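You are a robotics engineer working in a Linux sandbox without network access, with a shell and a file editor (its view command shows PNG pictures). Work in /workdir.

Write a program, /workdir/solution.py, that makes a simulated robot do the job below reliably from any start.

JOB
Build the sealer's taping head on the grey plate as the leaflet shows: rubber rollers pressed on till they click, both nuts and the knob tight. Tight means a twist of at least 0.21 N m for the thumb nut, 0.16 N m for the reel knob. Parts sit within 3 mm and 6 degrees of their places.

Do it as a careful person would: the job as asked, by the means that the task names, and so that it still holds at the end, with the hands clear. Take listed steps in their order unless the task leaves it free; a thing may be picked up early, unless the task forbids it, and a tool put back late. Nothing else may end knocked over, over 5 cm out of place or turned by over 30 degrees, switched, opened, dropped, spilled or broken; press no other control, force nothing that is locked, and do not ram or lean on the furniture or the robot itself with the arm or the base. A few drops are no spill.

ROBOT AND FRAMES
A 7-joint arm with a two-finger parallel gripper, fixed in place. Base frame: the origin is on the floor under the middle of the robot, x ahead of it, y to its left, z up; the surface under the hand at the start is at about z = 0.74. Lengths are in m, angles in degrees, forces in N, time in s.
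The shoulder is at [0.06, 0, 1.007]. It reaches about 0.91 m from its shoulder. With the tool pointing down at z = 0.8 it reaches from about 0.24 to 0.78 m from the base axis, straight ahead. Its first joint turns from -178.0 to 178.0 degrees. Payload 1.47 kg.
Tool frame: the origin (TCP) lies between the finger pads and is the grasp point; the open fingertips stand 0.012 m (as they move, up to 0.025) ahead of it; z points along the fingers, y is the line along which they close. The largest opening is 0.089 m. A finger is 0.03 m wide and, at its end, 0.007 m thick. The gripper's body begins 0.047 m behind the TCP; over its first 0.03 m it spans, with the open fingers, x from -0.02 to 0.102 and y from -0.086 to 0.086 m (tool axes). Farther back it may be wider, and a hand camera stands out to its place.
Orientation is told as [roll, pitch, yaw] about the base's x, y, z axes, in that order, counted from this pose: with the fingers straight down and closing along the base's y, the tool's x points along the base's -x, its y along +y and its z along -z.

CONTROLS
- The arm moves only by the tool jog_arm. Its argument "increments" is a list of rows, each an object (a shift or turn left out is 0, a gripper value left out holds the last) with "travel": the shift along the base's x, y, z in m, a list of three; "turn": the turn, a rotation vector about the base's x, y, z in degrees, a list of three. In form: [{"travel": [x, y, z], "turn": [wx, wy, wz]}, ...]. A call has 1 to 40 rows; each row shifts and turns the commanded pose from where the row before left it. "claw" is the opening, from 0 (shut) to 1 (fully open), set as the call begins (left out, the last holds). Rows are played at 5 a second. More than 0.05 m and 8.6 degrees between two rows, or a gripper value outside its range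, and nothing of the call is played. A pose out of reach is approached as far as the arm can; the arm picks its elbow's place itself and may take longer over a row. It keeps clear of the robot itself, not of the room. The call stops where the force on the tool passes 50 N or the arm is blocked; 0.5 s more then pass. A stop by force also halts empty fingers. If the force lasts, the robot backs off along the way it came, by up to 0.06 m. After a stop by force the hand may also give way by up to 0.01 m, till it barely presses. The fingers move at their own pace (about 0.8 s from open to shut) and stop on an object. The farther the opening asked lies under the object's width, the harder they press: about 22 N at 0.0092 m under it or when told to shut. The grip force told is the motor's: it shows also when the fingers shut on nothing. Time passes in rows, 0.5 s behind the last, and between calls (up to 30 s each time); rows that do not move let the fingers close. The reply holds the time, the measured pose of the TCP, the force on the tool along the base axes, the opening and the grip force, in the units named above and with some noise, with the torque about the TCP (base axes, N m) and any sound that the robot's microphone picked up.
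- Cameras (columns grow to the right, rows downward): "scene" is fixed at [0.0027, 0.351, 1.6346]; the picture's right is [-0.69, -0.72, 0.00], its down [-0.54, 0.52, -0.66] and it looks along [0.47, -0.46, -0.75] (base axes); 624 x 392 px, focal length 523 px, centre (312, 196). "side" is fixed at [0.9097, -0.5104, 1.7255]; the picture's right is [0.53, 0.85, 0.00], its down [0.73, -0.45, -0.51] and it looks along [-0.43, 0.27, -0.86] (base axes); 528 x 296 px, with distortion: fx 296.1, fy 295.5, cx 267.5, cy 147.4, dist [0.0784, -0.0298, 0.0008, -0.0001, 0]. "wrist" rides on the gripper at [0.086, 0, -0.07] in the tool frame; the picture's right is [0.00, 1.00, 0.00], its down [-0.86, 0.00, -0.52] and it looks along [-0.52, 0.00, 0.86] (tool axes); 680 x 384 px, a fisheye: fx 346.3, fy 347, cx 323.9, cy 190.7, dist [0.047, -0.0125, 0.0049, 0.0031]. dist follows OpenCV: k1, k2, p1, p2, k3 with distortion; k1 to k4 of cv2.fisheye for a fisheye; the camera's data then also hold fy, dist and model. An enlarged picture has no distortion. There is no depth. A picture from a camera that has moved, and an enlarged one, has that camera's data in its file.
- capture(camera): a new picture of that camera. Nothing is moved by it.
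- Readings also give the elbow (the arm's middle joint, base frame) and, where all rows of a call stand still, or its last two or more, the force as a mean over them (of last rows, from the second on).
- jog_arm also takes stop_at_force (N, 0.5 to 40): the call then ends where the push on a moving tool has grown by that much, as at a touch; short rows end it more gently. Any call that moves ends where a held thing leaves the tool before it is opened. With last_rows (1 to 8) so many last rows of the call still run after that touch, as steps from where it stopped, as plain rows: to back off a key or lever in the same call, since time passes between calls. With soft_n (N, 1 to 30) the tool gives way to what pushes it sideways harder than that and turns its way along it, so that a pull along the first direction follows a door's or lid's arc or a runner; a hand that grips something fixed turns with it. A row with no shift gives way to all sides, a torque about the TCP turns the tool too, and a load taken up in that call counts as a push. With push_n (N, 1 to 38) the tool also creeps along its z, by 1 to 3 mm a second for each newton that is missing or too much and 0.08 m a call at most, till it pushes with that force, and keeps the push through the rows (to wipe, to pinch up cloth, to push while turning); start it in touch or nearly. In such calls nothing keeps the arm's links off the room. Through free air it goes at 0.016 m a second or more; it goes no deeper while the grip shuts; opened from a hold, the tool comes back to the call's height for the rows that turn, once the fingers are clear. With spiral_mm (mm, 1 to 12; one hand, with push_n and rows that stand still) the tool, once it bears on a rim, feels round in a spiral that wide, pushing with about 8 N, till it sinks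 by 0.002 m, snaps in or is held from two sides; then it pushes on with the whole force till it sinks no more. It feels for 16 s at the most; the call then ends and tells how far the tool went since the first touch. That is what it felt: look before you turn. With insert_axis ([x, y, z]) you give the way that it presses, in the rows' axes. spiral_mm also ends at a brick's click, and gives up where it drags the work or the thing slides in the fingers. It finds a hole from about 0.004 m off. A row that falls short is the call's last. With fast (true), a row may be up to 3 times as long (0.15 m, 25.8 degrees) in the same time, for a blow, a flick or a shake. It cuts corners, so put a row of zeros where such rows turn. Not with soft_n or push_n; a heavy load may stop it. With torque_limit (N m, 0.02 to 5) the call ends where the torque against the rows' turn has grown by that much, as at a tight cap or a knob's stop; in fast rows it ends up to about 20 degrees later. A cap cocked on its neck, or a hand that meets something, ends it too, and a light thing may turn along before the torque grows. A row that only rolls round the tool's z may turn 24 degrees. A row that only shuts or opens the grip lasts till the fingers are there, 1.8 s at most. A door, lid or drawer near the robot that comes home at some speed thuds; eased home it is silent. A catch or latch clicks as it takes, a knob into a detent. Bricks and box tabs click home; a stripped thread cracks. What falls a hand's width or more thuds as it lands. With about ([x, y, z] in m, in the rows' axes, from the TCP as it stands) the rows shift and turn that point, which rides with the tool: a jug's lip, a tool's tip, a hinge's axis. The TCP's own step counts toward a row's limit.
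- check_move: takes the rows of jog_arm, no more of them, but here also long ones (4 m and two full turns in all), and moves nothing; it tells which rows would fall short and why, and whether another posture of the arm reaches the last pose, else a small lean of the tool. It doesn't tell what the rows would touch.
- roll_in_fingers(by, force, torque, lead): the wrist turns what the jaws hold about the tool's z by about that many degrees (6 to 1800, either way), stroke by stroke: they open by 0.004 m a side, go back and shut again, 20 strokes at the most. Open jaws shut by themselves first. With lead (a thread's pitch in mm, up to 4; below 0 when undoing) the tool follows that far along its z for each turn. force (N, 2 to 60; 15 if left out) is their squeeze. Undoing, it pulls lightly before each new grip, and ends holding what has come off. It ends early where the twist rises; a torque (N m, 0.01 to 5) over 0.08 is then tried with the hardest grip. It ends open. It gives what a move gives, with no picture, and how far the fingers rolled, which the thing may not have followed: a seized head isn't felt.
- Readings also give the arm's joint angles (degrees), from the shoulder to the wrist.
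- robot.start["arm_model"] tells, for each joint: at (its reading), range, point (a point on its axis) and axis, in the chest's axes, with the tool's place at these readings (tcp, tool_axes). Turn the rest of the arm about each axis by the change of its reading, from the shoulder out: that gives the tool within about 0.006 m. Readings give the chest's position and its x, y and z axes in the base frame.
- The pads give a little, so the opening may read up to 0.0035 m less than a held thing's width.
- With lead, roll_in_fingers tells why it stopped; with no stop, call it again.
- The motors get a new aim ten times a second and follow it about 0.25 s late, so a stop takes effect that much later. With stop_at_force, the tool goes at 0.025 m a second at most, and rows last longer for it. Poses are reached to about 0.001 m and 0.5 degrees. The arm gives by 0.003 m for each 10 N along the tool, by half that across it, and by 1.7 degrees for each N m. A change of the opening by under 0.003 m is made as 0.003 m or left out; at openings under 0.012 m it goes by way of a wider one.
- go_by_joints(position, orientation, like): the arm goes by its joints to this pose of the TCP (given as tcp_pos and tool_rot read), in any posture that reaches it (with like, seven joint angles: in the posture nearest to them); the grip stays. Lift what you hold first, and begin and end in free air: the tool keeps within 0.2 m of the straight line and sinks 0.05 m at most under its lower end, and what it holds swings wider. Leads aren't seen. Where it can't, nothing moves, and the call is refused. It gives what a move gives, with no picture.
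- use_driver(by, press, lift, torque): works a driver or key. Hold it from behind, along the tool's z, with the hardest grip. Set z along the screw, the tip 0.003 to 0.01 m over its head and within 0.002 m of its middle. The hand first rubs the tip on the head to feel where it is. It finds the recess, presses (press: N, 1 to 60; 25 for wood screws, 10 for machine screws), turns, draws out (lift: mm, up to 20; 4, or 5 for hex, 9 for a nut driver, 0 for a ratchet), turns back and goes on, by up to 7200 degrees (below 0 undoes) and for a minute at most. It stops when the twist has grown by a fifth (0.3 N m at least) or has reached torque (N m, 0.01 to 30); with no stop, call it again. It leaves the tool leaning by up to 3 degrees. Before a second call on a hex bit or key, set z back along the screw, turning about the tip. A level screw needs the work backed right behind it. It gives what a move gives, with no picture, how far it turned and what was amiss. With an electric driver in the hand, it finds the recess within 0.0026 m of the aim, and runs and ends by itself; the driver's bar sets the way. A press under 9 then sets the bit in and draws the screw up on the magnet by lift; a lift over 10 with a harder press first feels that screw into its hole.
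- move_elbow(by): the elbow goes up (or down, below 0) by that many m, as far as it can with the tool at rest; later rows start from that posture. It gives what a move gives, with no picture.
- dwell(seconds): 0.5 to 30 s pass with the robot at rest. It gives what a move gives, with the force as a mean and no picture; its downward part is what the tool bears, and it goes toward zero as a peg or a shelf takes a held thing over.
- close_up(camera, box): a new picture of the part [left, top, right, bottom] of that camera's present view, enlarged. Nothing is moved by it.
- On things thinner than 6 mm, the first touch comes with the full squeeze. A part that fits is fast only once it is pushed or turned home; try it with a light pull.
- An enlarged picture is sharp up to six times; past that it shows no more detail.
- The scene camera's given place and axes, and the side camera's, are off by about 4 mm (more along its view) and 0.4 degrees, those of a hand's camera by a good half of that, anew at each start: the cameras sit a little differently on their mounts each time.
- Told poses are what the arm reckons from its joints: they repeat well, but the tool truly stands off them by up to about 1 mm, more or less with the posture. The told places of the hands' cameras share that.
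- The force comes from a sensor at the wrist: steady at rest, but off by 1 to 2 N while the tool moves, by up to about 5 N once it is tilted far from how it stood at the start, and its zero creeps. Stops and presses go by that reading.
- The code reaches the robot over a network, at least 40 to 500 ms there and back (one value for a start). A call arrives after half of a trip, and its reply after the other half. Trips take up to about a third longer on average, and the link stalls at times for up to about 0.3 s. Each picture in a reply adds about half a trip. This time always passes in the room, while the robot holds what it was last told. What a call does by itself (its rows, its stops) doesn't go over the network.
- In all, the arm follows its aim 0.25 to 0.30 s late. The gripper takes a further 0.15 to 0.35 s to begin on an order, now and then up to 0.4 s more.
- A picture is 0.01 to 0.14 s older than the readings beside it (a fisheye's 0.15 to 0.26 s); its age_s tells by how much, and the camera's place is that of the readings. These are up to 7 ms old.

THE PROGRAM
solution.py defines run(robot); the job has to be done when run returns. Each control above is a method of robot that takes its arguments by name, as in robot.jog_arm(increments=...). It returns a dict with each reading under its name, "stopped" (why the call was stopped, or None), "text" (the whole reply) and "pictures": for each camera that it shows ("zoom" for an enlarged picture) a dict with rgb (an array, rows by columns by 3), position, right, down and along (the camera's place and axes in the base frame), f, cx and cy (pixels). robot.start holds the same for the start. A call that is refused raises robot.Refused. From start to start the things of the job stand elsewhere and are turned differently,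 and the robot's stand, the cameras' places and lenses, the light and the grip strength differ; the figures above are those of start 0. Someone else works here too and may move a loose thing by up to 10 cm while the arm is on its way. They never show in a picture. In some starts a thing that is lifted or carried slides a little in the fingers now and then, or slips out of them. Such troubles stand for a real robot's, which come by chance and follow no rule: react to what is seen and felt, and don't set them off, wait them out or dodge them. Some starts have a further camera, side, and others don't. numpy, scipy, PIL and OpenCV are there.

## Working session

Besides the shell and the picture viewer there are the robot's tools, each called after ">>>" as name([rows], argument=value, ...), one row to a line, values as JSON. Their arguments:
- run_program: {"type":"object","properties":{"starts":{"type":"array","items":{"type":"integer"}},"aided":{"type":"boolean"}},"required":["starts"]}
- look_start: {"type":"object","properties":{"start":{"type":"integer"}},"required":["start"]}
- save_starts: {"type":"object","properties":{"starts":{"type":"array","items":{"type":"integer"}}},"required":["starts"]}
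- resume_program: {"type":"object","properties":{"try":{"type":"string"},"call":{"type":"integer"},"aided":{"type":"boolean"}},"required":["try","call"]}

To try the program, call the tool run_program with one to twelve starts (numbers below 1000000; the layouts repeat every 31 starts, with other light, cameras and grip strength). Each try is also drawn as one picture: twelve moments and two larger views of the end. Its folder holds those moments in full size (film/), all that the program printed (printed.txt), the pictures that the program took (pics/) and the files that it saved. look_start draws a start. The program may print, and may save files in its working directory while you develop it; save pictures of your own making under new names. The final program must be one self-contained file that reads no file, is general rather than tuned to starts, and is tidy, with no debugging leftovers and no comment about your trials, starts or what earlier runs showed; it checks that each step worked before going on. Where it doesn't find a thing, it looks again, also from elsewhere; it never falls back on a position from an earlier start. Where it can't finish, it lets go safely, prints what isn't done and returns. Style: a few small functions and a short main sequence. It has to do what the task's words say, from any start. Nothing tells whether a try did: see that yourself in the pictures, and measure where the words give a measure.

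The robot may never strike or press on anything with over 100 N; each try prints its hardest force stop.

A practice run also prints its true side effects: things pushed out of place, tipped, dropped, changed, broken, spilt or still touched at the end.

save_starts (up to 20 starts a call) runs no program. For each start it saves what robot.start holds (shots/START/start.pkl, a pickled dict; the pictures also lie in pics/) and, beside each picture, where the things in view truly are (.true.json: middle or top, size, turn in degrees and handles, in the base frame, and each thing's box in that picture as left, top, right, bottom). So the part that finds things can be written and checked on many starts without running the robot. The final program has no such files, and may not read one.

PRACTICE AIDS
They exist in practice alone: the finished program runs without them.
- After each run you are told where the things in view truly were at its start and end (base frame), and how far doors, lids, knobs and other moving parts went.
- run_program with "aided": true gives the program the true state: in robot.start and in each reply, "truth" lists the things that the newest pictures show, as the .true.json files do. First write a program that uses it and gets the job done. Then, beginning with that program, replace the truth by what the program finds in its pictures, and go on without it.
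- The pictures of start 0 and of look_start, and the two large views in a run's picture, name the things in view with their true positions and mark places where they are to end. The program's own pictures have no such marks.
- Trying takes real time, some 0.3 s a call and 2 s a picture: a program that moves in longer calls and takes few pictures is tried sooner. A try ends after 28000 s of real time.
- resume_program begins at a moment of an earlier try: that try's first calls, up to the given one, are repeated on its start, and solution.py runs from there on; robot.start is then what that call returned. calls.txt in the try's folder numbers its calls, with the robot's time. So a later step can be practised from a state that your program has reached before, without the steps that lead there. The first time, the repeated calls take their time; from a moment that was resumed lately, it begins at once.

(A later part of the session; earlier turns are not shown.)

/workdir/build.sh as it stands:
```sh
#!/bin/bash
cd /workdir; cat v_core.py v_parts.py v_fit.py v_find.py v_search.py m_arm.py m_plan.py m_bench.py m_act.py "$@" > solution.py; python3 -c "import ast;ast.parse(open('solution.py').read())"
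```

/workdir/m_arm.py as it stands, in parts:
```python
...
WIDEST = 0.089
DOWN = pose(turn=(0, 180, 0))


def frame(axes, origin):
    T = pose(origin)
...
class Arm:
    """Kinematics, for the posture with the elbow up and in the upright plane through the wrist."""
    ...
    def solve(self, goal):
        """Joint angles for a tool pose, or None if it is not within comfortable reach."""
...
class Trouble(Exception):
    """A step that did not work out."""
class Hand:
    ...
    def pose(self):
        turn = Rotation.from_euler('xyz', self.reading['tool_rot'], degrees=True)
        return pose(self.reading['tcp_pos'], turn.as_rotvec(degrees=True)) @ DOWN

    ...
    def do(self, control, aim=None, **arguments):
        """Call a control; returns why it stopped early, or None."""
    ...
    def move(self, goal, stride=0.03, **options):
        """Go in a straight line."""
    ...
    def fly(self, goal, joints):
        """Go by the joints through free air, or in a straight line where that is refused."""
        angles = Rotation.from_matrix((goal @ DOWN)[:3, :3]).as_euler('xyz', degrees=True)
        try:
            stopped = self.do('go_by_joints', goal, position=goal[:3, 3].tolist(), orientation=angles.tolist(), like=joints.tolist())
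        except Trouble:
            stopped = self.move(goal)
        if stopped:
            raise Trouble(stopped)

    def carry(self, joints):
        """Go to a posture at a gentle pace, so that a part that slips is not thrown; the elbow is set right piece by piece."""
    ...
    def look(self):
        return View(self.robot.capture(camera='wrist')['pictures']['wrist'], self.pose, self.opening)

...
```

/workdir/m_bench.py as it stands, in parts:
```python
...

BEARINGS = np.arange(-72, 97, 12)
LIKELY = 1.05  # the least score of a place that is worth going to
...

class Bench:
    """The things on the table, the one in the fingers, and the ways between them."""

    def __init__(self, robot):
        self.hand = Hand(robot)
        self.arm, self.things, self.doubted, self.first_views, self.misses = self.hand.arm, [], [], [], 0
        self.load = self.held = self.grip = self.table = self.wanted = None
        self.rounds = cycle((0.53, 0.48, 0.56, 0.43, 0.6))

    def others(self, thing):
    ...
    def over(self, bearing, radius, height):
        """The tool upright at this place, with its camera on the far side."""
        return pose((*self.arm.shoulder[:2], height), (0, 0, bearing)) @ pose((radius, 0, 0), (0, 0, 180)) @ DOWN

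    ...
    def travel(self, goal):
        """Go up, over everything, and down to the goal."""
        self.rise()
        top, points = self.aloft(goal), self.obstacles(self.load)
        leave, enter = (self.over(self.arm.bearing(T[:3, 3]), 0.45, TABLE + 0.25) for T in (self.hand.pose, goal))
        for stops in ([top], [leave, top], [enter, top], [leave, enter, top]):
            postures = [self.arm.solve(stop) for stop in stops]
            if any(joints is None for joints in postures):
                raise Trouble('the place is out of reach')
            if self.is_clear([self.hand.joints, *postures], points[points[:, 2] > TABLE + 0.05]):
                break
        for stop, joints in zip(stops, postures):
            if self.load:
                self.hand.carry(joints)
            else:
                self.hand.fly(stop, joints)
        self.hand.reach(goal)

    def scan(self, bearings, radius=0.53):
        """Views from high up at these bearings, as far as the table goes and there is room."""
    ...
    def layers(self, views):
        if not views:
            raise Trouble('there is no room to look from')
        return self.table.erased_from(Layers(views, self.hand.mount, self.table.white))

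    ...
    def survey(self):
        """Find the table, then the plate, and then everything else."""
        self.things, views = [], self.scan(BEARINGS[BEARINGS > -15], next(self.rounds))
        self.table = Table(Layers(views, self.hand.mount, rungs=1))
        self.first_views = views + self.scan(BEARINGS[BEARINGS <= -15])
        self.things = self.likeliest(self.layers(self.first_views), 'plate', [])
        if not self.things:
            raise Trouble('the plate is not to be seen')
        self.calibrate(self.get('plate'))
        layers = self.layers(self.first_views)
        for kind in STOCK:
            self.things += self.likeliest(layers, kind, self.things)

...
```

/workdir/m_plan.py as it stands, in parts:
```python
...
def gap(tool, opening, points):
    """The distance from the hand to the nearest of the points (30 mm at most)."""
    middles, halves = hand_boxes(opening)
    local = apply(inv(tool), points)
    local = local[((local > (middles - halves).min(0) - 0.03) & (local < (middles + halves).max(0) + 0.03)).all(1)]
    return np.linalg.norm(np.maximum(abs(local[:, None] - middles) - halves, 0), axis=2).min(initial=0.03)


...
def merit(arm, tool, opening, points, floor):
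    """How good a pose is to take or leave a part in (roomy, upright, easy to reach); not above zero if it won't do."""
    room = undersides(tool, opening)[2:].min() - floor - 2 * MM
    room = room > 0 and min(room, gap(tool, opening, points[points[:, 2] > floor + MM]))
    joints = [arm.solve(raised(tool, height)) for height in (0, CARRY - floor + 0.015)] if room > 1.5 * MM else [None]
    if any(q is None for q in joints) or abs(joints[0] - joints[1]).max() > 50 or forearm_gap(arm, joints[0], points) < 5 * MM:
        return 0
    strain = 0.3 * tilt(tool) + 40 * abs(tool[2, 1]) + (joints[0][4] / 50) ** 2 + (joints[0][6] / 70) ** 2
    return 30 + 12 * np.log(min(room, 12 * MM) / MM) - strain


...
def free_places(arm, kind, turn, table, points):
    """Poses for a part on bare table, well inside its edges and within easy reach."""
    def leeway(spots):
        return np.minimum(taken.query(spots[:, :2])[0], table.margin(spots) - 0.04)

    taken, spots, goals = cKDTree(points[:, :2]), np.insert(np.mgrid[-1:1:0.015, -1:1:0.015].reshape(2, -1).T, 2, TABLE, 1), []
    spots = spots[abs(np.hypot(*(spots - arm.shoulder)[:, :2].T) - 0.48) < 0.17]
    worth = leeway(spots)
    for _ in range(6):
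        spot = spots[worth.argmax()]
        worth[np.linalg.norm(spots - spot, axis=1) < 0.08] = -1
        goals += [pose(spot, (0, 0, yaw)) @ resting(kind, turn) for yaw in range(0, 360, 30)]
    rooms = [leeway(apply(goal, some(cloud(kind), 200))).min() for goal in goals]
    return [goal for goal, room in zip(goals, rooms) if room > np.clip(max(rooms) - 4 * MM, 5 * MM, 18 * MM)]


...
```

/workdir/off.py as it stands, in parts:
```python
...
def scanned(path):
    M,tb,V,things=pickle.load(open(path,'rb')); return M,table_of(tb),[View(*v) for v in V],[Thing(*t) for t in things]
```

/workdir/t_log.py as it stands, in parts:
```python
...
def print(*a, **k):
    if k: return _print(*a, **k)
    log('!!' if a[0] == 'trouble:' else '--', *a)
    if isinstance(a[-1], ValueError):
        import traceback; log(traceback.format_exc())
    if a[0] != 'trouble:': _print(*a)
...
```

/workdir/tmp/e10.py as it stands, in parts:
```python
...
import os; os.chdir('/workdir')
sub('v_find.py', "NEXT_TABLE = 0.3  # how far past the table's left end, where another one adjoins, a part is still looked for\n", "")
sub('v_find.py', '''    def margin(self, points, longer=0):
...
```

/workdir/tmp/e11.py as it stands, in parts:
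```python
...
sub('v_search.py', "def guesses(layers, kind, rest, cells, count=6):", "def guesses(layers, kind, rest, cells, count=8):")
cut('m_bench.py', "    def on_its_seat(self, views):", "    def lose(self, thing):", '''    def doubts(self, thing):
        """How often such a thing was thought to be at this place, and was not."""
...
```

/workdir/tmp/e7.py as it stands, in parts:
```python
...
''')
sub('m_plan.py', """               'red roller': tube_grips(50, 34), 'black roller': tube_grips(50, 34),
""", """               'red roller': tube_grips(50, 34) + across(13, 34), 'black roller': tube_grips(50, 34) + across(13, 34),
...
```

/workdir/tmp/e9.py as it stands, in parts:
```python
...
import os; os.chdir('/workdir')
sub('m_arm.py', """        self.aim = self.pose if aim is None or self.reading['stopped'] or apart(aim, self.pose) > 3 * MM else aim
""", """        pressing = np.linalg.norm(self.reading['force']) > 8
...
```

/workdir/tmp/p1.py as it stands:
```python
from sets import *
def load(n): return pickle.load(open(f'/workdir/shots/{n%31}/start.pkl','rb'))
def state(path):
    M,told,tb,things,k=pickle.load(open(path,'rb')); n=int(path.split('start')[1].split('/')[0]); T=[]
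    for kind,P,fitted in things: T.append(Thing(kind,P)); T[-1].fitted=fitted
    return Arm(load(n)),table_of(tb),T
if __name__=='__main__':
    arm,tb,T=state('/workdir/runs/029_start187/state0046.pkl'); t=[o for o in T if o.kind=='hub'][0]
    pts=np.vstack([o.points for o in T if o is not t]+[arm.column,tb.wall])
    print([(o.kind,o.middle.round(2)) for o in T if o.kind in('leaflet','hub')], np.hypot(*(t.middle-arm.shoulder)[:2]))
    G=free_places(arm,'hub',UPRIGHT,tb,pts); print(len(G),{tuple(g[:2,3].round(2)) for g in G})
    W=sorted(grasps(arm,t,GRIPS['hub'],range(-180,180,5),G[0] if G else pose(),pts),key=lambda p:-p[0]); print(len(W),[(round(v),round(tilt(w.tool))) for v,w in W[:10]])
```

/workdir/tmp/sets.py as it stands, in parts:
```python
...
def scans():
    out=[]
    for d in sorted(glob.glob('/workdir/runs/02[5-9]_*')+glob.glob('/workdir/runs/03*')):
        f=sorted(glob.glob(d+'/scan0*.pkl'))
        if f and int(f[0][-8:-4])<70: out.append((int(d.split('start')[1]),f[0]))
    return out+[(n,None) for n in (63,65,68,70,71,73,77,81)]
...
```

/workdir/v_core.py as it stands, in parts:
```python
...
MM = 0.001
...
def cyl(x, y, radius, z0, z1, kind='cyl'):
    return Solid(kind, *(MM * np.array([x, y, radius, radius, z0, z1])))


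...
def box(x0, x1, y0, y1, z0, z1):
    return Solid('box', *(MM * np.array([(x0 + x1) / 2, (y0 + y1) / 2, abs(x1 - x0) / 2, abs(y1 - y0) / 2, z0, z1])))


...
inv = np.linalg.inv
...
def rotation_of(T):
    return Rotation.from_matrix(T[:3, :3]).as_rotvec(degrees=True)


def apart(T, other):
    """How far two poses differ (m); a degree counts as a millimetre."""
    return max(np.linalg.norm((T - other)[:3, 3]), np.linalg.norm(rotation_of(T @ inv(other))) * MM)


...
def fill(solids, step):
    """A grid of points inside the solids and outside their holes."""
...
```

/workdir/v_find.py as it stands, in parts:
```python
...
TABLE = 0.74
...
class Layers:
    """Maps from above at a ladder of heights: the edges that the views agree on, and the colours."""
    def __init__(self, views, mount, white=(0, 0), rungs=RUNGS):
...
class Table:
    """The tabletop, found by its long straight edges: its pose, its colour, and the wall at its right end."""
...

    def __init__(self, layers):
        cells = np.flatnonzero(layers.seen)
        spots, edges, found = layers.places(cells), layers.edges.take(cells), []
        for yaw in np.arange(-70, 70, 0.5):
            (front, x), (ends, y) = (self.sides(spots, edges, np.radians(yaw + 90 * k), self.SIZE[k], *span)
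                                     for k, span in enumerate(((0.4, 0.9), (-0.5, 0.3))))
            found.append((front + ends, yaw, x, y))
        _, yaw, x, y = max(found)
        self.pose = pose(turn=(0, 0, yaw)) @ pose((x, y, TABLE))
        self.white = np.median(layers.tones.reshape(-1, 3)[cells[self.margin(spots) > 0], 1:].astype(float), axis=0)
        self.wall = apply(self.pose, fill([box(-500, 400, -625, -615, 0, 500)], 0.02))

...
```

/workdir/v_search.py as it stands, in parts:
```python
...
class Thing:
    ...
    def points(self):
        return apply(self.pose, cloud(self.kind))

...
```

View /workdir/tmp/o.png

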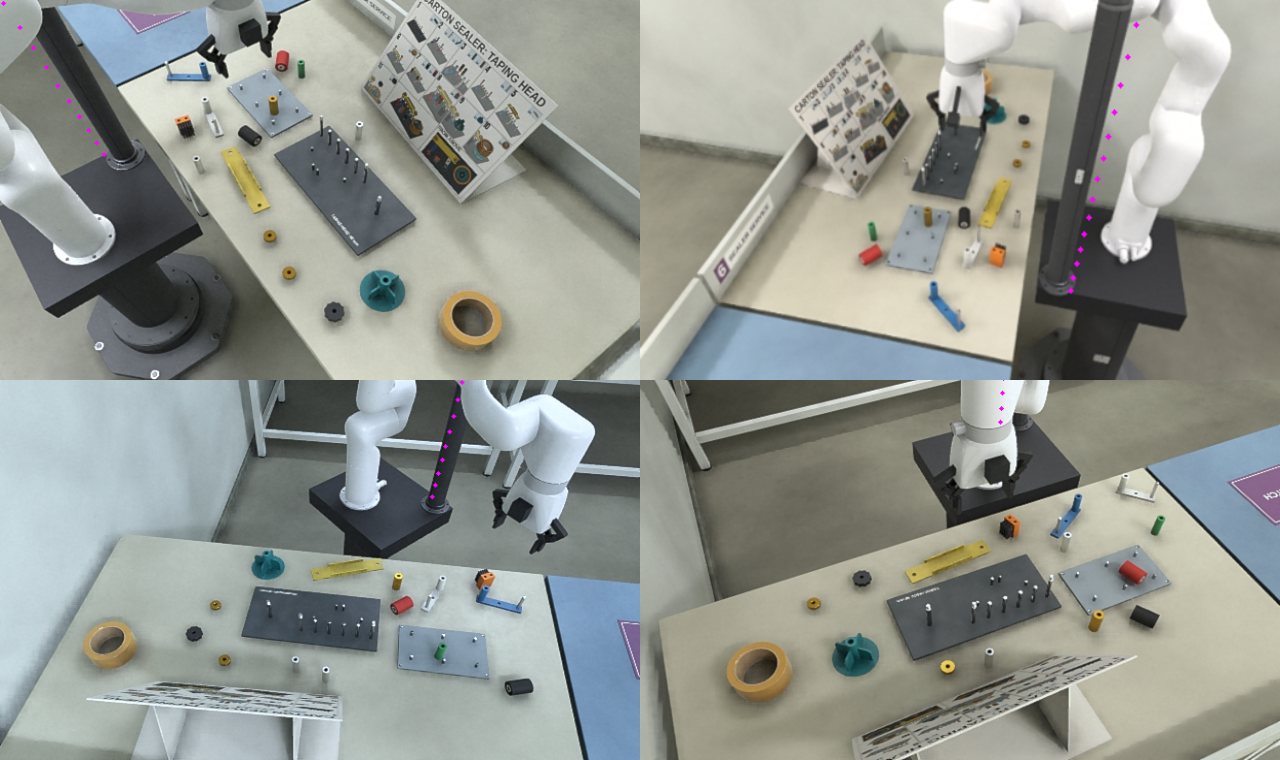

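```bash
cd /workdir && cat > t_e14.py <<'E'


def run(robot):
    np.set_printoptions(precision=3, suppress=True, linewidth=200)
    F = open('log.txt', 'w', buffering=1)
    def log(*a): print(*a, file=F)
    b = Bench(robot); h = b.hand
    def scanpose(bearing, r=0.53): return b.over(bearing, r, TABLE + 0.32) @ pose(turn=(20, 0, 0)) @ pose(turn=(0, 0, -90))
    def rows(goal):
        shift, turn = goal[:3, 3] - h.aim[:3, 3], rotation_of(goal @ inv(h.aim))
        return [{'travel': (shift / 4).tolist(), 'turn': (turn / 4).tolist()}] * 4
    def state(tag): log(tag, 'err %.1f' % (apart(goal, h.pose) / MM), 'q', h.joints.round(), 'elbow', h.reading['elbow'], 'F', h.reading['force'], h.reading['stopped'])
    def check(goal): log('  check', robot.check_move(increments=rows(goal))['text'].replace('\n', ' | ')[:400])
    def joints(goal):
        angles = Rotation.from_matrix((goal @ DOWN)[:3, :3]).as_euler('xyz', degrees=True)
        try: h.do('go_by_joints', goal, position=goal[:3, 3].tolist(), orientation=angles.tolist(), like=b.arm.solve(goal).tolist())
        except Trouble as why: log('  ', why)
    goal = scanpose(84); b.travel(goal); state('84')
    for bearing in (96, 108, 114, 120, 132):
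        goal = scanpose(bearing); check(goal); joints(goal); state('joints %d' % bearing); h.look()
    goal = scanpose(96); joints(goal); state('back')
    goal = b.over(96, 0.53, TABLE + 0.2); joints(goal); state('upright 96')
    for bearing in (104, 110, 116, 122, 128):
        goal = b.over(bearing, 0.53, TABLE + 0.2); check(goal); h.move(goal, stop_at_force=6); state('jog %d' % bearing)
        log('    ', [l for l in h.reading['text'].split('\n') if l.split(':')[0] not in ('clock', 'tcp_pos', 'tool_rot', 'force', 'torque', 'gripper_width', 'grip_force', 'joint angles', 'elbow', 'chest position', 'chest axes')])
    robot.capture(camera='scene'); robot.capture(camera='side')
    for z in (0.2, 0.12):
        goal = b.over(122, 0.53, TABLE + z); check(goal); h.move(goal, stop_at_force=6); state('jog 122 z %.2f' % z)
    goal = b.over(122, 0.53, TABLE + 0.2); h.move(goal); state('up')
    goal = b.over(96, 0.53, TABLE + 0.2); joints(goal); state('joints 96')
    goal = b.over(122, 0.53, TABLE + 0.2); joints(goal); state('joints 122')
    robot.capture(camera='scene'); robot.capture(camera='side')
E
./build.sh t_e14.py
```

```text
(no output)
```

>>> run_program(starts=[92])

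```text
start 92: the program ran to its end; ended at 42 s after 40 calls; force stops 0; side effects: none; picture: runs/044_start92/film.png
truly, at the start (base frame, m): taping head plate middle [0.272, 0.528, 0.784], turned -1.0 degrees; long swing arm middle [-0.248, 0.418, 0.77], turned -128.0 degrees; short swing arm middle [-0.07, 0.39, 0.77], turned -12.0 degrees; knurled roller middle [-0.006, 0.528, 0.775], turned -159.0 degrees; guide roller middle [-0.079, 0.661, 0.767], turned -122.0 degrees; spacer tube middle [0.044, 0.291, 0.769], turned 121.0 degrees; spacer tube middle [0.178, 0.649, 0.769], turned -97.0 degrees; wiping brush middle [-0.08, 0.323, 0.764], turned 79.0 degrees; cover plate middle [0.121, 0.361, 0.748], turned -9.0 degrees; reel hub middle [0.525, 0.437, 0.772], turned 178.0 degrees; parcel tape roll middle [0.676, 0.523, 0.764], turned 151.0 degrees; rubber roller middle [-0.143, 0.644, 0.757], turned 49.0 degrees; rubber roller middle [0.029, 0.435, 0.757], turned -110.0 degrees; thumb nut middle [0.288, 0.322, 0.747], turned 92.0 degrees; thumb nut middle [0.385, 0.306, 0.747], turned -165.0 degrees; reel knob middle [0.508, 0.328, 0.75], turned 145.0 degrees
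truly, at the end (base frame, m): taping head plate middle [0.272, 0.528, 0.784], turned -1.0 degrees; long swing arm middle [-0.248, 0.418, 0.77], turned -128.0 degrees; short swing arm middle [-0.07, 0.39, 0.77], turned -12.0 degrees; knurled roller middle [-0.006, 0.528, 0.775], turned -159.0 degrees; guide roller middle [-0.079, 0.661, 0.767], turned -122.0 degrees; spacer tube middle [0.044, 0.291, 0.769], turned 121.0 degrees; spacer tube middle [0.178, 0.649, 0.769], turned -97.0 degrees; wiping brush middle [-0.08, 0.323, 0.764], turned 79.0 degrees; cover plate middle [0.121, 0.361, 0.748], turned -9.0 degrees; reel hub middle [0.525, 0.437, 0.772], turned 178.0 degrees; parcel tape roll middle [0.676, 0.523, 0.764], turned 151.0 degrees; rubber roller middle [-0.143, 0.644, 0.757], turned 49.0 degrees; rubber roller middle [0.029, 0.435, 0.757], turned -110.0 degrees; thumb nut middle [0.288, 0.322, 0.747], turned 92.0 degrees; thumb nut middle [0.385, 0.306, 0.747], turned -165.0 degrees; reel knob middle [0.508, 0.328, 0.75], turned 145.0 degrees
```

```bash
cd /workdir && cat runs/043_start92/log.txt; ls runs/043_start92/pics | grep png
```

```text
cat: runs/043_start92/log.txt: No such file or directory
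ls: cannot access 'runs/043_start92/pics': No such file or directory
```

```bash
cd /workdir && cat runs/044_start92/log.txt; ls runs/044_start92/pics | grep png
```

```text
84 err 0.4 q [  73.   12.    3.   89.   19.   83. -101.] elbow [0.0901, 0.107, 1.283] F [0.2, -0.2, 0.0] None
  check every row is in reach
joints 96 err 1.4 q [  84.   12.    3.   89.   19.   83. -101.] elbow [0.068, 0.11, 1.2831] F [-0.1, -0.6, -0.1] None
  check every row is in reach
joints 108 err 1.1 q [  96.   12.    3.   89.   19.   83. -102.] elbow [0.0448, 0.1089, 1.2829] F [0.1, -0.6, 0.0] None
  check every row is in reach
joints 114 err 1.4 q [ 105.   12.    0.   89.   20.   83. -102.] elbow [0.0309, 0.106, 1.2839] F [-0.8, -0.6, -0.1] None
  check every row is in reach
joints 120 err 0.2 q [ 108.   12.    4.   89.   19.   83. -101.] elbow [0.0228, 0.1039, 1.284] F [-0.1, -0.4, 0.3] None
  check every row is in reach
   go_by_joints was refused: it found no way there; nothing moved
joints 132 err 110.8 q [ 108.   12.    4.   89.   19.   83. -101.] elbow [0.0228, 0.1039, 1.284] F [-0.1, -0.4, 0.3] None
back err 1.0 q [  85.   12.    2.   89.   20.   83. -101.] elbow [0.067, 0.11, 1.2839] F [0.1, -0.6, 0.3] None
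upright 96 err 0.5 q [ 97.  13.  -1. 106.   0.  62.  -0.] elbow [0.0471, 0.1148, 1.2809] F [-0.3, -0.5, 0.0] None
  check every row is in reach
jog 104 err 0.4 q [101.  13.   4. 106.  -1.  62.   1.] elbow [0.0351, 0.1131, 1.281] F [0.1, -0.3, 0.3] None
     ["joints allow a turn about the tool's z of: [180.0, -180.0]"]
  check every row is in reach
jog 110 err 0.5 q [104.  13.   7. 106.  -2.  62.   1.] elbow [0.0269, 0.1109, 1.281] F [0.3, -0.3, -0.2] None
     ["joints allow a turn about the tool's z of: [170.0, -180.0]"]
  check every row is in reach
jog 116 err 0.7 q [106.  13.  11. 106.  -3.  62.   2.] elbow [0.0179, 0.108, 1.2811] F [0.3, -0.4, 0.1] None
     ["joints allow a turn about the tool's z of: [0.0, -180.0]"]
  check every row is in reach
jog 122 err 0.4 q [ 92.  15.  33. 105.  -9.  62.   7.] elbow [0.0271, 0.1171, 1.2789] F [-0.1, 0.2, -0.3] None
     ["joints allow a turn about the tool's z of: [0.0, -210.0]"]
  check every row is in reach
jog 128 err 0.5 q [ 85.  18.  48. 105. -15.  63.  11.] elbow [0.032, 0.1288, 1.2739] F [0.3, -0.2, 0.2] None
     ["joints allow a turn about the tool's z of: [0.0, -210.0]"]
  check every row is in reach
jog 122 z 0.20 err 0.5 q [ 80.  18.  46. 105. -14.  63.  10.] elbow [0.043, 0.127, 1.275] F [-0.2, -0.3, 0.0] None
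  check every row is in reach
jog 122 z 0.12 err 0.5 q [ 83.  24.  43. 111. -21.  52.  14.] elbow [0.0429, 0.159, 1.2579] F [0.1, -0.3, 0.4] None
up err 0.4 q [ 80.  18.  46. 105. -14.  63.  10.] elbow [0.043, 0.1279, 1.275] F [0.1, -0.2, -0.2] None
joints 96 err 1.1 q [ 94.  13.   3. 106.  -0.  62.   0.] elbow [0.05, 0.1162, 1.281] F [0.1, -0.5, 0.2] None
   go_by_joints was refused: it found no way there; nothing moved
joints 122 err 237.4 q [ 94.  13.   3. 106.  -0.  62.   0.] elbow [0.05, 0.1162, 1.281] F [0.1, -0.5, 0.2] None
000_scene.png
000_side.png
000_wrist.png
005_wrist.png
009_wrist.png
012_wrist.png
015_wrist.png
018_wrist.png
034_scene.png
035_side.png
044_scene.png
045_side.png
```

View /workdir/runs/044_start92/film.png

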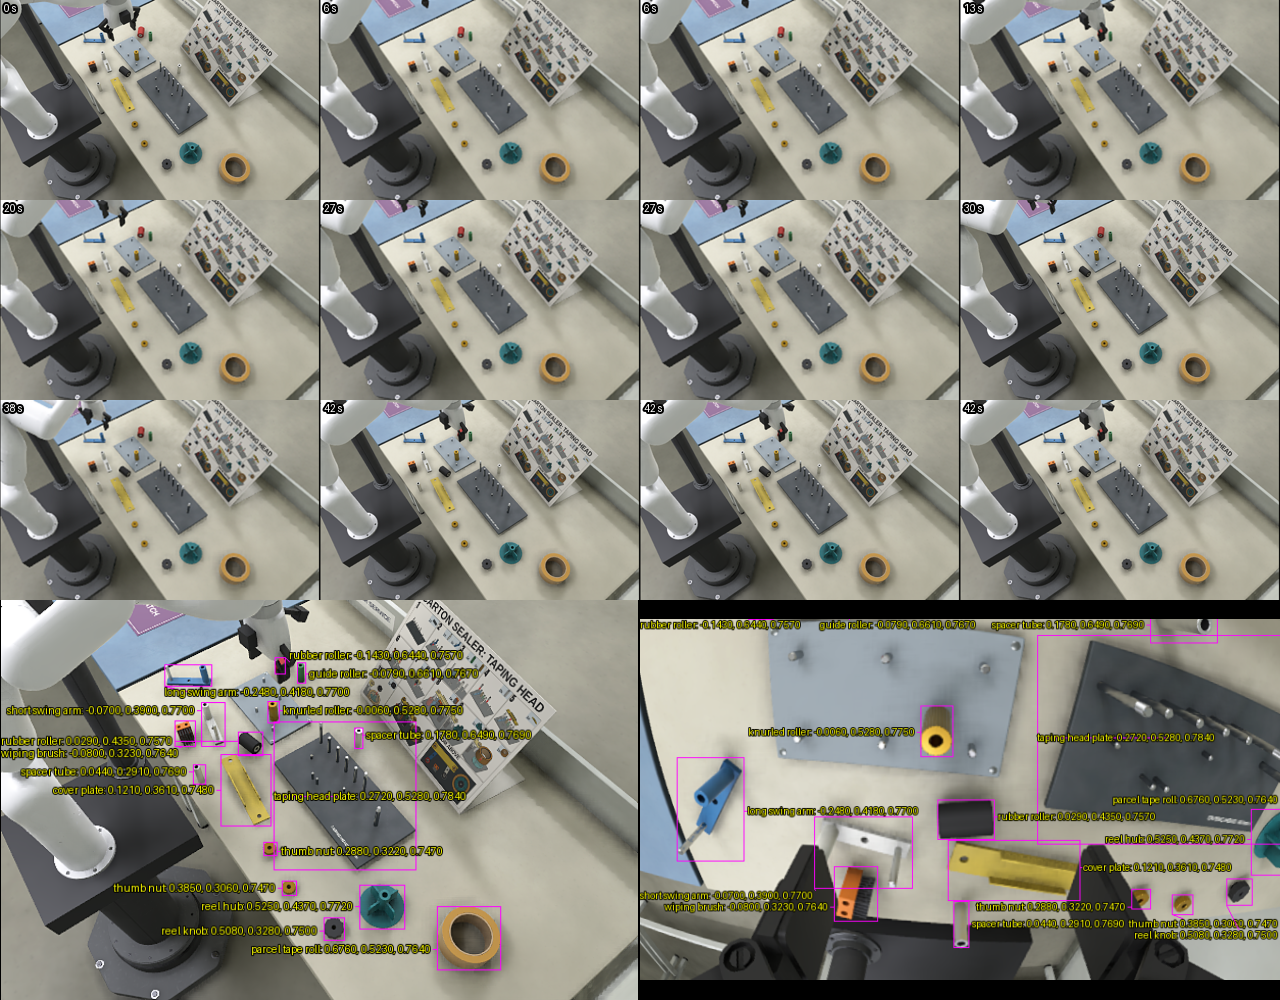

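```bash
cd /workdir && python3 - <<'E'
def sub(p,a,b):
    s=open(p).read(); assert s.count(a)==1,(p,a,s.count(a)); open(p,'w').write(s.replace(a,b))
sub('v_find.py','''    def __init__(self, layers):
        cells = np.flatnonzero(layers.seen)''','''    def __init__(self, layers, facing):
        cells = np.flatnonzero(layers.seen)''')
sub('v_find.py',"for yaw in np.arange(-70, 70, 0.5):","for yaw in round(facing) + np.arange(-35, 70, 0.5):")
sub('v_find.py',"box(-500, 400, -625, -615, 0, 500)","box(-700, 400, -625, -615, 0, 500)")
sub('m_arm.py','''DOWN = pose(turn=(0, 180, 0))
''','''DOWN = pose(turn=(0, 180, 0))
MAST = fill([cyl(-112, 170, 35, 740, 1500)], 0.02)  # on the robot's stand
CLEAR_OF_MAST = 105  # beyond this bearing the robot has to swing its elbow round the mast
''')
sub('m_arm.py','''        """Go by the joints through free air, or in a straight line where that is refused."""''','''        """Go by the joints through free air; returns whether the robot found a way."""''')
sub('m_arm.py','''        except Trouble:
            stopped = self.move(goal)
        if stopped:
            raise Trouble(stopped)
''','''        except Trouble:
            return False
        if stopped:
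            raise Trouble(stopped)
        return True
''')
sub('m_plan.py',"min(room, gap(tool, opening, points[points[:, 2] > floor + MM]))","min(room, gap(tool, opening, points[points[:, 2] > floor + MM]), gap(tool, opening, MAST) - 0.015)")
sub('m_plan.py','''    return 30 + 12 * np.log(min(room, 12 * MM) / MM) - strain
''','''    return 30 + 12 * np.log(min(room, 12 * MM) / MM) - strain - max(joints[0][0] - CLEAR_OF_MAST, 0)
''')
sub('m_plan.py',"spots = spots[abs(np.hypot(*(spots - arm.shoulder)[:, :2].T) - 0.48) < 0.17]","spots = spots[(abs(np.hypot(*(spots - arm.shoulder)[:, :2].T) - 0.48) < 0.17) & (arm.bearing(spots.T) < CLEAR_OF_MAST)]")
sub('m_bench.py',"BEARINGS = np.arange(-72, 97, 12)","BEARINGS = np.arange(-144, 121, 12)")
sub('m_bench.py','''class Bench:
''','''def looked_at(camera):
    """The spot at the table's height that a fixed camera is aimed at."""
    position, along = np.array(camera['position']), np.array(camera['along'])
    return position + along * (TABLE - position[2]) / along[2]


class Bench:
''')
sub('m_bench.py','''        self.rounds = cycle(''','''        self.facing = self.arm.bearing(looked_at(robot.start['pictures']['scene']))
        self.rounds = cycle(''')
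sub('m_bench.py','''            if self.load:
                self.hand.carry(joints)
            else:
                self.hand.fly(stop, joints)
''','''            if self.load or not self.hand.fly(stop, joints):
                self.hand.carry(joints)
''')
sub('m_bench.py','''        """Find the table, then the plate, and then everything else."""
        self.things, views = [], self.scan(BEARINGS[BEARINGS > -15], next(self.rounds))
        self.table = Table(Layers(views, self.hand.mount, rungs=1))
        self.first_views = views + self.scan(BEARINGS[BEARINGS <= -15])
''','''        """Find the table, starting where the scene camera looks and away from the wall; then the plate, then everything else."""
        self.things, self.table, first = [], None, (BEARINGS > self.facing - 25) & (BEARINGS < self.facing + 85)
        views = self.scan(BEARINGS[first], next(self.rounds))
        self.table = Table(Layers(views, self.hand.mount, rungs=1), self.facing)
        self.first_views = views + self.scan(BEARINGS[~first])
''')
E
cat > tmp/chk3.py <<'E'
from p1 import *
from multiprocessing import Pool
def work(a):
    n,f=a; M,tb,V,T=scanned(f); arm=Arm(load(n)); yaw=rotation_of(tb.pose)[2]; out=[]
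    for rel in (-45,-30,-15,0,10):
        fc=yaw+rel; W=[v for v in V if fc-25<arm.bearing(v.tool[:3,3])<fc+85]
        t=Table(Layers(W,M,rungs=1),fc); d=vec(inv(tb.pose)@t.pose)
        out.append('%2d[%4.0f %4.0f %4.1f %4.1f]'%(len(W),d[0],d[1],d[5],100*abs(t.white-tb.white).max()))
    return f'{n:3d} {n%31:2d} yaw {yaw:5.1f} '+' '.join(out)
if __name__=='__main__':
    S=[(n,f) for n,f in scans() if f][::-1]; seen={}; 
    for n,f in S:
        if len(scanned(f)[2])>9: seen.setdefault(n%31,[]).append((n,f))
    print('\n'.join(Pool(2).map(work,[x for v in seen.values() for x in v[:2]],1)))
E
cd tmp; time python3 chk3.py
```

```text
Still running in the background as job /tmp/bash_jobs.1000/43eaec1f85a0 (pid 14131).
```

```bash
cd /workdir; ps aux --sort=-%cpu | head -5 | cut -c1-200; free -m; cat /tmp/bash_jobs.1000/43eaec1f85a0/stdout /tmp/bash_jobs.1000/43eaec1f85a0/stderr
```

```text
USER       PID %CPU %MEM    VSZ   RSS TTY      STAT START   TIME COMMAND
root         1  0.6  0.3  67340 14620 ?        S<Ll Dec25   7:43 /process_api --firecracker-init --addr 0.0.0.0:2024 --max-ws-buffer-size 32768 --block-local-connections --log-vsock-port 5002 --contro
               total        used        free      shared  buff/cache   available
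Mem:            3984         631        2995          13         648        3353
Swap:              0           0           0
```

```bash
cd /workdir; cat /tmp/bash_jobs.1000/43eaec1f85a0/stdout /tmp/bash_jobs.1000/43eaec1f85a0/stderr; grep -n "Bench.survey\|scan(BEARINGS)" t_log.py | head; ./build.sh t_log.py
```

```text
136:                b.first_views = b.scan(BEARINGS)
137:            Bench.survey = survey; del STEPS[:k]
```

>>> run_program(starts=[61,123,154,185])

```text
start 61: the program ran to its end; ended at 1981 s after 679 calls; force stops 0; side effects: none; picture: runs/045_start61/film.png
truly, at the start (base frame, m): taping head plate middle [0.272, 0.528, 0.784], turned -1.0 degrees; long swing arm middle [-0.248, 0.418, 0.77], turned -128.0 degrees; short swing arm middle [-0.07, 0.39, 0.77], turned -12.0 degrees; knurled roller middle [-0.006, 0.528, 0.775], turned -159.0 degrees; guide roller middle [-0.079, 0.661, 0.767], turned -122.0 degrees; spacer tube middle [0.044, 0.291, 0.769], turned 121.0 degrees; spacer tube middle [0.178, 0.649, 0.769], turned -97.0 degrees; wiping brush middle [-0.08, 0.323, 0.764], turned 79.0 degrees; cover plate middle [0.121, 0.361, 0.748], turned -9.0 degrees; reel hub middle [0.525, 0.437, 0.772], turned 178.0 degrees; parcel tape roll middle [0.676, 0.523, 0.764], turned 151.0 degrees; rubber roller middle [-0.143, 0.644, 0.757], turned 49.0 degrees; rubber roller middle [0.029, 0.435, 0.757], turned -110.0 degrees; thumb nut middle [0.288, 0.322, 0.747], turned 92.0 degrees; thumb nut middle [0.385, 0.306, 0.747], turned -165.0 degrees; reel knob middle [0.508, 0.328, 0.75], turned 145.0 degrees
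truly, at the end (base frame, m): taping head plate middle [0.273, 0.528, 0.784], turned -1.0 degrees; long swing arm middle [0.152, 0.531, 0.782], turned -100.0 degrees; short swing arm middle [0.269, 0.537, 0.782], turned -78.0 degrees; knurled roller middle [0.193, 0.575, 0.779], turned 96.0 degrees; guide roller middle [0.227, 0.574, 0.779], turned 177.0 degrees; spacer tube middle [0.296, 0.572, 0.781], turned 45.0 degrees; spacer tube middle [0.126, 0.577, 0.781], turned -173.0 degrees; wiping brush middle [0.208, 0.492, 0.776], turned -1.0 degrees; cover plate middle [0.21, 0.575, 0.818], turned -1.0 degrees; reel hub middle [0.378, 0.54, 0.784], turned 178.0 degrees; parcel tape roll middle [0.378, 0.539, 0.779], turned 133.0 degrees; rubber roller middle [0.143, 0.486, 0.784], turned 107.0 degrees; rubber roller middle [0.277, 0.501, 0.784], turned -109.0 degrees; thumb nut middle [0.126, 0.576, 0.822], turned 136.0 degrees; thumb nut middle [0.296, 0.572, 0.822], turned 162.0 degrees; reel knob middle [0.378, 0.54, 0.827], turned -178.0 degrees
nut: the twist at the wrist rose to the torque asked for
nut: the twist at the wrist rose to the torque asked for
rubber roller: no click
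rubber roller: clicked
rubber roller: clicked
knob: the twist at the wrist rose to the torque asked for
the taping head is built

start 123: the program ran to its end; ended at 774 s after 367 calls; force stops 0; side effects: none; picture: runs/045_start123/film.png
truly, at the start (base frame, m): taping head plate middle [0.272, 0.528, 0.784], turned -1.0 degrees; long swing arm middle [-0.248, 0.418, 0.77], turned -128.0 degrees; short swing arm middle [-0.07, 0.39, 0.77], turned -12.0 degrees; knurled roller middle [-0.006, 0.528, 0.775], turned -159.0 degrees; guide roller middle [-0.079, 0.661, 0.767], turned -122.0 degrees; spacer tube middle [0.044, 0.291, 0.769], turned 121.0 degrees; spacer tube middle [0.178, 0.649, 0.769], turned -97.0 degrees; wiping brush middle [-0.08, 0.323, 0.764], turned 79.0 degrees; cover plate middle [0.121, 0.361, 0.748], turned -9.0 degrees; reel hub middle [0.525, 0.437, 0.772], turned 178.0 degrees; parcel tape roll middle [0.676, 0.523, 0.764], turned 151.0 degrees; rubber roller middle [-0.143, 0.644, 0.757], turned 49.0 degrees; rubber roller middle [0.029, 0.435, 0.757], turned -110.0 degrees; thumb nut middle [0.288, 0.322, 0.747], turned 92.0 degrees; thumb nut middle [0.385, 0.306, 0.747], turned -165.0 degrees; reel knob middle [0.508, 0.328, 0.75], turned 145.0 degrees
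truly, at the end (base frame, m): taping head plate middle [0.272, 0.526, 0.784], turned -1.0 degrees; long swing arm middle [0.15, 0.528, 0.782], turned -100.0 degrees; short swing arm middle [0.267, 0.536, 0.782], turned -79.0 degrees; knurled roller middle [0.192, 0.572, 0.779], turned 96.0 degrees; guide roller middle [0.226, 0.572, 0.779], turned 147.0 degrees; spacer tube middle [0.294, 0.572, 0.781], turned 75.0 degrees; spacer tube middle [0.124, 0.574, 0.781], turned -143.0 degrees; wiping brush middle [-0.08, 0.323, 0.764], turned 79.0 degrees; cover plate middle [0.208, 0.572, 0.818], turned -1.0 degrees; reel hub middle [0.525, 0.437, 0.772], turned 178.0 degrees; parcel tape roll middle [0.676, 0.523, 0.764], turned 151.0 degrees; rubber roller middle [-0.143, 0.644, 0.757], turned 49.0 degrees; rubber roller middle [0.029, 0.435, 0.757], turned -110.0 degrees; thumb nut middle [0.124, 0.573, 0.822], turned 52.0 degrees; thumb nut middle [0.385, 0.306, 0.747], turned -165.0 degrees; leaflet middle [0.267, 0.83, 0.873], turned -6.0 degrees
nut: the arm has no room for the strokes
not done: nut, nut, red roller, black roller, brush, hub, tape, knob

start 154: the program ran to its end; ended at 1753 s after 692 calls; force stops 0; side effects: none; picture: runs/045_start154/film.png
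truly, at the start (base frame, m): taping head plate middle [0.272, 0.528, 0.784], turned -1.0 degrees; long swing arm middle [-0.248, 0.418, 0.77], turned -128.0 degrees; short swing arm middle [-0.07, 0.39, 0.77], turned -12.0 degrees; knurled roller middle [-0.006, 0.528, 0.775], turned -159.0 degrees; guide roller middle [-0.079, 0.661, 0.767], turned -122.0 degrees; spacer tube middle [0.044, 0.291, 0.769], turned 121.0 degrees; spacer tube middle [0.178, 0.649, 0.769], turned -97.0 degrees; wiping brush middle [-0.08, 0.323, 0.764], turned 79.0 degrees; cover plate middle [0.121, 0.361, 0.748], turned -9.0 degrees; reel hub middle [0.525, 0.437, 0.772], turned 178.0 degrees; parcel tape roll middle [0.676, 0.523, 0.764], turned 151.0 degrees; rubber roller middle [-0.143, 0.644, 0.757], turned 49.0 degrees; rubber roller middle [0.029, 0.435, 0.757], turned -110.0 degrees; thumb nut middle [0.288, 0.322, 0.747], turned 92.0 degrees; thumb nut middle [0.385, 0.306, 0.747], turned -165.0 degrees; reel knob middle [0.508, 0.328, 0.75], turned 145.0 degrees
truly, at the end (base frame, m): taping head plate middle [0.272, 0.528, 0.784], turned -1.0 degrees; long swing arm middle [0.151, 0.531, 0.782], turned -100.0 degrees; short swing arm middle [0.269, 0.538, 0.782], turned -78.0 degrees; knurled roller middle [0.193, 0.575, 0.779], turned 111.0 degrees; guide roller middle [0.227, 0.574, 0.779], turned -169.0 degrees; spacer tube middle [0.296, 0.572, 0.781], turned 45.0 degrees; spacer tube middle [0.126, 0.576, 0.781], turned -158.0 degrees; wiping brush middle [0.208, 0.492, 0.776], turned -1.0 degrees; cover plate middle [0.211, 0.575, 0.818], turned -1.0 degrees; reel hub middle [0.378, 0.54, 0.784], turned 179.0 degrees; parcel tape roll middle [0.378, 0.54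, 0.779], turned -122.0 degrees; rubber roller middle [0.143, 0.486, 0.784], turned -76.0 degrees; rubber roller middle [0.277, 0.502, 0.784], turned -174.0 degrees; thumb nut middle [0.126, 0.577, 0.822], turned 76.0 degrees; thumb nut middle [0.296, 0.573, 0.822], turned 171.0 degrees; reel knob middle [0.378, 0.541, 0.827], turned 176.0 degrees
nut: it turns too hard, or the strokes slip, at about 0.31 N m
nut: the twist at the wrist rose to the torque asked for
rubber roller: no click
rubber roller: clicked
rubber roller: clicked
knob: the twist at the wrist rose to the torque asked for
the taping head is built

start 185: the program ran to its end; ended at 1664 s after 580 calls; force stops 0; side effects: none; picture: runs/045_start185/film.png
truly, at the start (base frame, m): taping head plate middle [0.272, 0.528, 0.784], turned -1.0 degrees; long swing arm middle [-0.248, 0.418, 0.77], turned -128.0 degrees; short swing arm middle [-0.07, 0.39, 0.77], turned -12.0 degrees; knurled roller middle [-0.006, 0.528, 0.775], turned -159.0 degrees; guide roller middle [-0.079, 0.661, 0.767], turned -122.0 degrees; spacer tube middle [0.044, 0.291, 0.769], turned 121.0 degrees; spacer tube middle [0.178, 0.649, 0.769], turned -97.0 degrees; wiping brush middle [-0.08, 0.323, 0.764], turned 79.0 degrees; cover plate middle [0.121, 0.361, 0.748], turned -9.0 degrees; reel hub middle [0.525, 0.437, 0.772], turned 178.0 degrees; parcel tape roll middle [0.676, 0.523, 0.764], turned 151.0 degrees; rubber roller middle [-0.143, 0.644, 0.757], turned 49.0 degrees; rubber roller middle [0.029, 0.435, 0.757], turned -110.0 degrees; thumb nut middle [0.288, 0.322, 0.747], turned 92.0 degrees; thumb nut middle [0.385, 0.306, 0.747], turned -165.0 degrees; reel knob middle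 [0.508, 0.328, 0.75], turned 145.0 degrees
truly, at the end (base frame, m): taping head plate middle [0.272, 0.527, 0.784], turned -1.0 degrees; long swing arm middle [0.151, 0.531, 0.782], turned -100.0 degrees; short swing arm middle [0.269, 0.537, 0.782], turned -79.0 degrees; knurled roller middle [0.193, 0.575, 0.779], turned 109.0 degrees; guide roller middle [0.227, 0.574, 0.779], turned -140.0 degrees; spacer tube middle [0.296, 0.572, 0.781], turned 44.0 degrees; spacer tube middle [0.126, 0.577, 0.781], turned -159.0 degrees; wiping brush middle [0.208, 0.491, 0.776], turned -1.0 degrees; cover plate middle [0.21, 0.574, 0.818], turned -2.0 degrees; reel hub middle [0.378, 0.539, 0.784], turned 178.0 degrees; parcel tape roll middle [0.377, 0.54, 0.779], turned 129.0 degrees; rubber roller middle [0.143, 0.485, 0.784], turned -91.0 degrees; rubber roller middle [0.276, 0.501, 0.784], turned -108.0 degrees; thumb nut middle [0.125, 0.576, 0.822], turned 70.0 degrees; thumb nut middle [0.295, 0.572, 0.822], turned 165.0 degrees; reel knob middle [0.378, 0.54, 0.827], turned 177.0 degrees
nut: it turns too hard, or the strokes slip, at about 0.30 N m
nut: the twist at the wrist rose to the torque asked for
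rubber roller: no click
rubber roller: clicked
rubber roller: clicked
knob: the twist at the wrist rose to the torque asked for
the taping head is built
```

```bash
cd /workdir; cat /tmp/bash_jobs.1000/43eaec1f85a0/stdout /tmp/bash_jobs.1000/43eaec1f85a0/stderr
```

```text
162  7 yaw  45.0 10[   0    0  0.0  0.0]  9[   0    0  0.0  0.1]  8[   1   -6  0.5  0.3]  7[   0   -8  0.0  0.8]  6[   0    0  0.0  1.5]
255  7 yaw  45.0 10[   0   -4  0.0  0.1]  9[   0    0  0.0  0.1]  8[   0    0  0.0  0.5]  7[   0   -8  0.0  0.8]  6[   0   -8  0.0  1.0]
161  6 yaw   0.0  9[   4    0  0.0  0.2]  9[   0    0  0.0  0.1]  9[   4    0  0.0  0.2] 10[   0    0  0.0  0.2]  9[   0    0  0.0  0.0]
223  6 yaw   0.0  9[   4   -8  0.0  0.2]  9[   4    0  0.0  0.1]  9[   4    0  0.0  0.3] 10[   0    0  0.0  0.3]  9[   0    0  0.0  0.0]
160  5 yaw  45.0 10[   0    0  0.0  0.0]  9[   0    4  0.0  0.1]  8[   0    4  0.0  0.3]  7[   0    4  0.0  0.5]  6[   0    4  0.0  0.7]
222  5 yaw  45.0 10[   0   -4  0.0  0.0]  9[   0   -4  0.0  0.1]  8[   0    0  0.0  0.3]  7[  -1    2 -0.5  0.5]  6[  -0   -8  0.0  0.8]
159  4 yaw   0.0  9[   0    0  0.0  0.8]  9[   0    0  0.0  0.6]  9[   0    0  0.0  0.2] 10[   0   -4  0.0  0.0]  9[   0    0  0.0  0.0]
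221  4 yaw   0.0  9[  -2   -5 -0.5  0.8]  9[   0    0  0.0  0.5]  9[   0    0  0.0  0.2] 10[  -4    0  0.0  0.0]  9[  -4    0  0.0  0.0]
158  3 yaw   0.0  9[   4    0  0.0  0.8]  9[   0    0  0.0  0.8]  9[   0    0  0.0  0.6] 10[   0    0  0.0  0.1]  9[   0    0  0.0  0.0]
220  3 yaw   0.0  9[   0   -4  0.0  0.7]  9[   0    0  0.0  0.5]  9[   0    0  0.0  0.3] 10[   0    0  0.0  0.0]  9[   0    0  0.0  0.0]
157  2 yaw   0.0  9[   0    0  0.0  0.6]  9[   0    0  0.0  0.5]  9[   0    0  0.0  0.4] 10[   0    0  0.0  0.1]  9[   0    0  0.0  0.0]
250  2 yaw   0.5  9[  -0    6 -0.5  0.7]  9[  -4    4 -0.0  0.6]  9[   0    4 -0.0  0.4] 10[   0    0 -0.0  0.2]  9[   0    0 -0.0  0.0]
155  0 yaw   0.0  9[  -2   -9 -0.5  1.0]  9[  -2   -1 -0.5  0.7]  9[   0    0  0.0  0.3] 10[   0    0  0.0  0.0]  9[   0    0  0.0  0.0]
217  0 yaw   0.5  9[  -2   -9 -0.5  0.9]  9[  -2   -1 -0.5  0.7]  9[   0    0 -0.0  0.3] 10[   0    0 -0.0  0.0]  9[   0    0 -0.0  0.0]
143 19 yaw  45.0 10[   2   -6 -0.5  0.1]  9[   4    0  0.0  0.2]  8[   4    0  0.0  0.4]  7[   0   -8  0.0  0.7]  6[   0   -8  0.0  0.8]
267 19 yaw  45.0 10[   0    0  0.0  0.1]  9[   0   -4  0.0  0.2]  8[   0    0  0.0  0.4]  7[   0    0  0.0  0.7]  6[   0    0  0.0  0.7]
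261 13 yaw  -0.5  9[   1   -7  0.5  0.8]  9[   1   -7  0.5  0.7]  9[  -0    0  0.0  0.3] 10[  -0    0  0.0  0.0]  9[  -0    0  0.0  0.0]
261 13 yaw  -0.5  9[   1   -7  0.5  0.8]  9[   1   -7  0.5  0.7]  9[  -0    0  0.0  0.3] 10[  -0    0  0.0  0.0]  9[  -0    0  0.0  0.0]
257  9 yaw  45.0 10[   0   -8  0.0  0.1]  9[   0    0  0.0  0.1]  8[   2   -6  0.5  0.3]  7[   0   -8  0.0  0.4]  6[   2   -6  0.5  0.5]
257  9 yaw  45.0 10[  -4    0  0.0  0.0]  9[  -0   -0  0.0  0.1]  8[  -2    2  0.5  0.3]  7[  -4    8  0.0  0.5]  6[   2    2  0.5  0.5]
265 17 yaw   0.0  9[   2   -1 -0.5  1.0]  9[   4    0  0.0  0.8]  9[   0    0  0.0  0.5] 10[   0    0  0.0  0.1]  9[   0    0  0.0  0.0]
234 17 yaw   0.0  9[   4   -8  0.0  1.1]  9[   4    0  0.0  0.8]  9[   0    0  0.0  0.4] 10[   0    0  0.0  0.0]  9[   0    0  0.0  0.0]
263 15 yaw  45.0 10[  -0    0  0.0  0.1]  9[  -0   -8  0.0  0.2]  8[  -0    0  0.0  0.4]  7[  -0    0  0.0  0.7]  6[  -2   -2 -0.5  0.8]
201 15 yaw  45.0 10[   2    2  0.5  0.1]  9[   0    8  0.0  0.2]  8[   0    8  0.0  0.4]  7[   2   10  0.5  0.7]  6[   0    8  0.0  1.1]
259 11 yaw   0.0  9[   1  -11  0.5  1.2]  9[   4   -8  0.0  1.1]  9[   0    0  0.0  0.7] 10[   0    0  0.0  0.3]  9[   0    0  0.0  0.0]
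228 11 yaw   0.0  9[   4    4  0.0  1.4]  9[   4    4  0.0  1.3]  9[   4   12  0.0  0.8] 10[   4   12  0.0  0.4]  9[   4    0  0.0  0.0]
235 18 yaw  45.5 10[  -2    2 -0.5  0.1]  9[  -2   -2 -0.5  0.2]  8[  -6   -2 -0.5  0.4]  7[  -6   -6 -0.5  0.7]  6[  -6    2 -0.5  0.9]
142 18 yaw  45.0 10[   4   -0  0.0  0.1]  9[  -2    6 -0.5  0.2]  8[   0    8  0.0  0.4]  7[   0    8  0.0  0.7]  6[   0    8  0.0  0.9]
225  8 yaw  45.0 10[   0   -4  0.0  0.0]  9[   0   -4  0.0  0.0]  8[   0    8  0.0  0.2]  7[  -4    0  0.0  0.4]  6[  -4    0  0.0  0.5]
194  8 yaw  45.0 10[   4    0  0.0  0.0]  9[   4    4  0.0  0.1]  8[  -0    0  0.0  0.3]  7[  -0    8  0.0  0.6]  6[   4    8  0.0  0.9]
229 12 yaw   0.0  9[   0    0  0.0  1.0]  9[   0    0  0.0  0.7]  9[   0    0  0.0  0.3] 10[   0    0  0.0  0.0]  9[   0    0  0.0  0.0]
136 12 yaw   0.0  9[   0    0  0.0  0.9]  9[   0    0  0.0  0.7]  9[   0    0  0.0  0.3] 10[   0    0  0.0  0.0]  9[   0    0  0.0  0.0]
227 10 yaw   0.5  9[  -7   -1 -0.5  0.7]  9[  -7   -1 -0.5  0.4]  9[  -7   -1 -0.5  0.0] 10[   0   -0 -0.0  0.2]  9[   0   -0 -0.0  0.0]
134 10 yaw   0.0  9[   0    0  0.0  0.5]  9[   0    8  0.0  0.3]  9[   0    8  0.0  0.1] 10[   7    9  0.5  0.3]  9[   7    9  0.5  0.0]
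200 14 yaw  45.0 10[   0    0  0.0  0.1]  9[   0    8  0.0  0.4]  8[   0    8  0.0  0.6]  7[   4    8  0.0  0.8]  6[   4    8  0.0  0.9]
200 14 yaw  45.0 10[   2   -2 -0.5  0.1]  9[   0    8  0.0  0.4]  8[   0    8  0.0  0.6]  7[   0    8  0.0  0.8]  6[   0    8  0.0  0.9]
187  1 yaw  45.0 10[   4   -0  0.0  0.0]  9[   0    4  0.0  0.1]  8[   0   -4  0.0  0.3]  7[   0    4  0.0  0.6]  6[   5   -2  0.5  0.9]
187  1 yaw  45.0 10[   0    0  0.0  0.0]  9[   0    4  0.0  0.1]  8[   0   -4  0.0  0.3]  7[   0   -4  0.0  0.6]  6[   0   -4  0.0  0.9]
202 16 yaw  45.0 10[   0    0  0.0  0.0]  9[   0    4  0.0  0.1]  8[   0    4  0.0  0.4]  7[   0    4  0.0  0.6]  6[   0    4  0.0  0.9]
171 16 yaw  45.0 10[  -0   -4  0.0  0.0]  9[  -0   -4  0.0  0.1]  8[   0    4  0.0  0.4]  7[   0    4  0.0  0.6]  6[   0    4  0.0  0.8]

real	22m37.628s
user	32m46.950s
sys	0m5.394s
```

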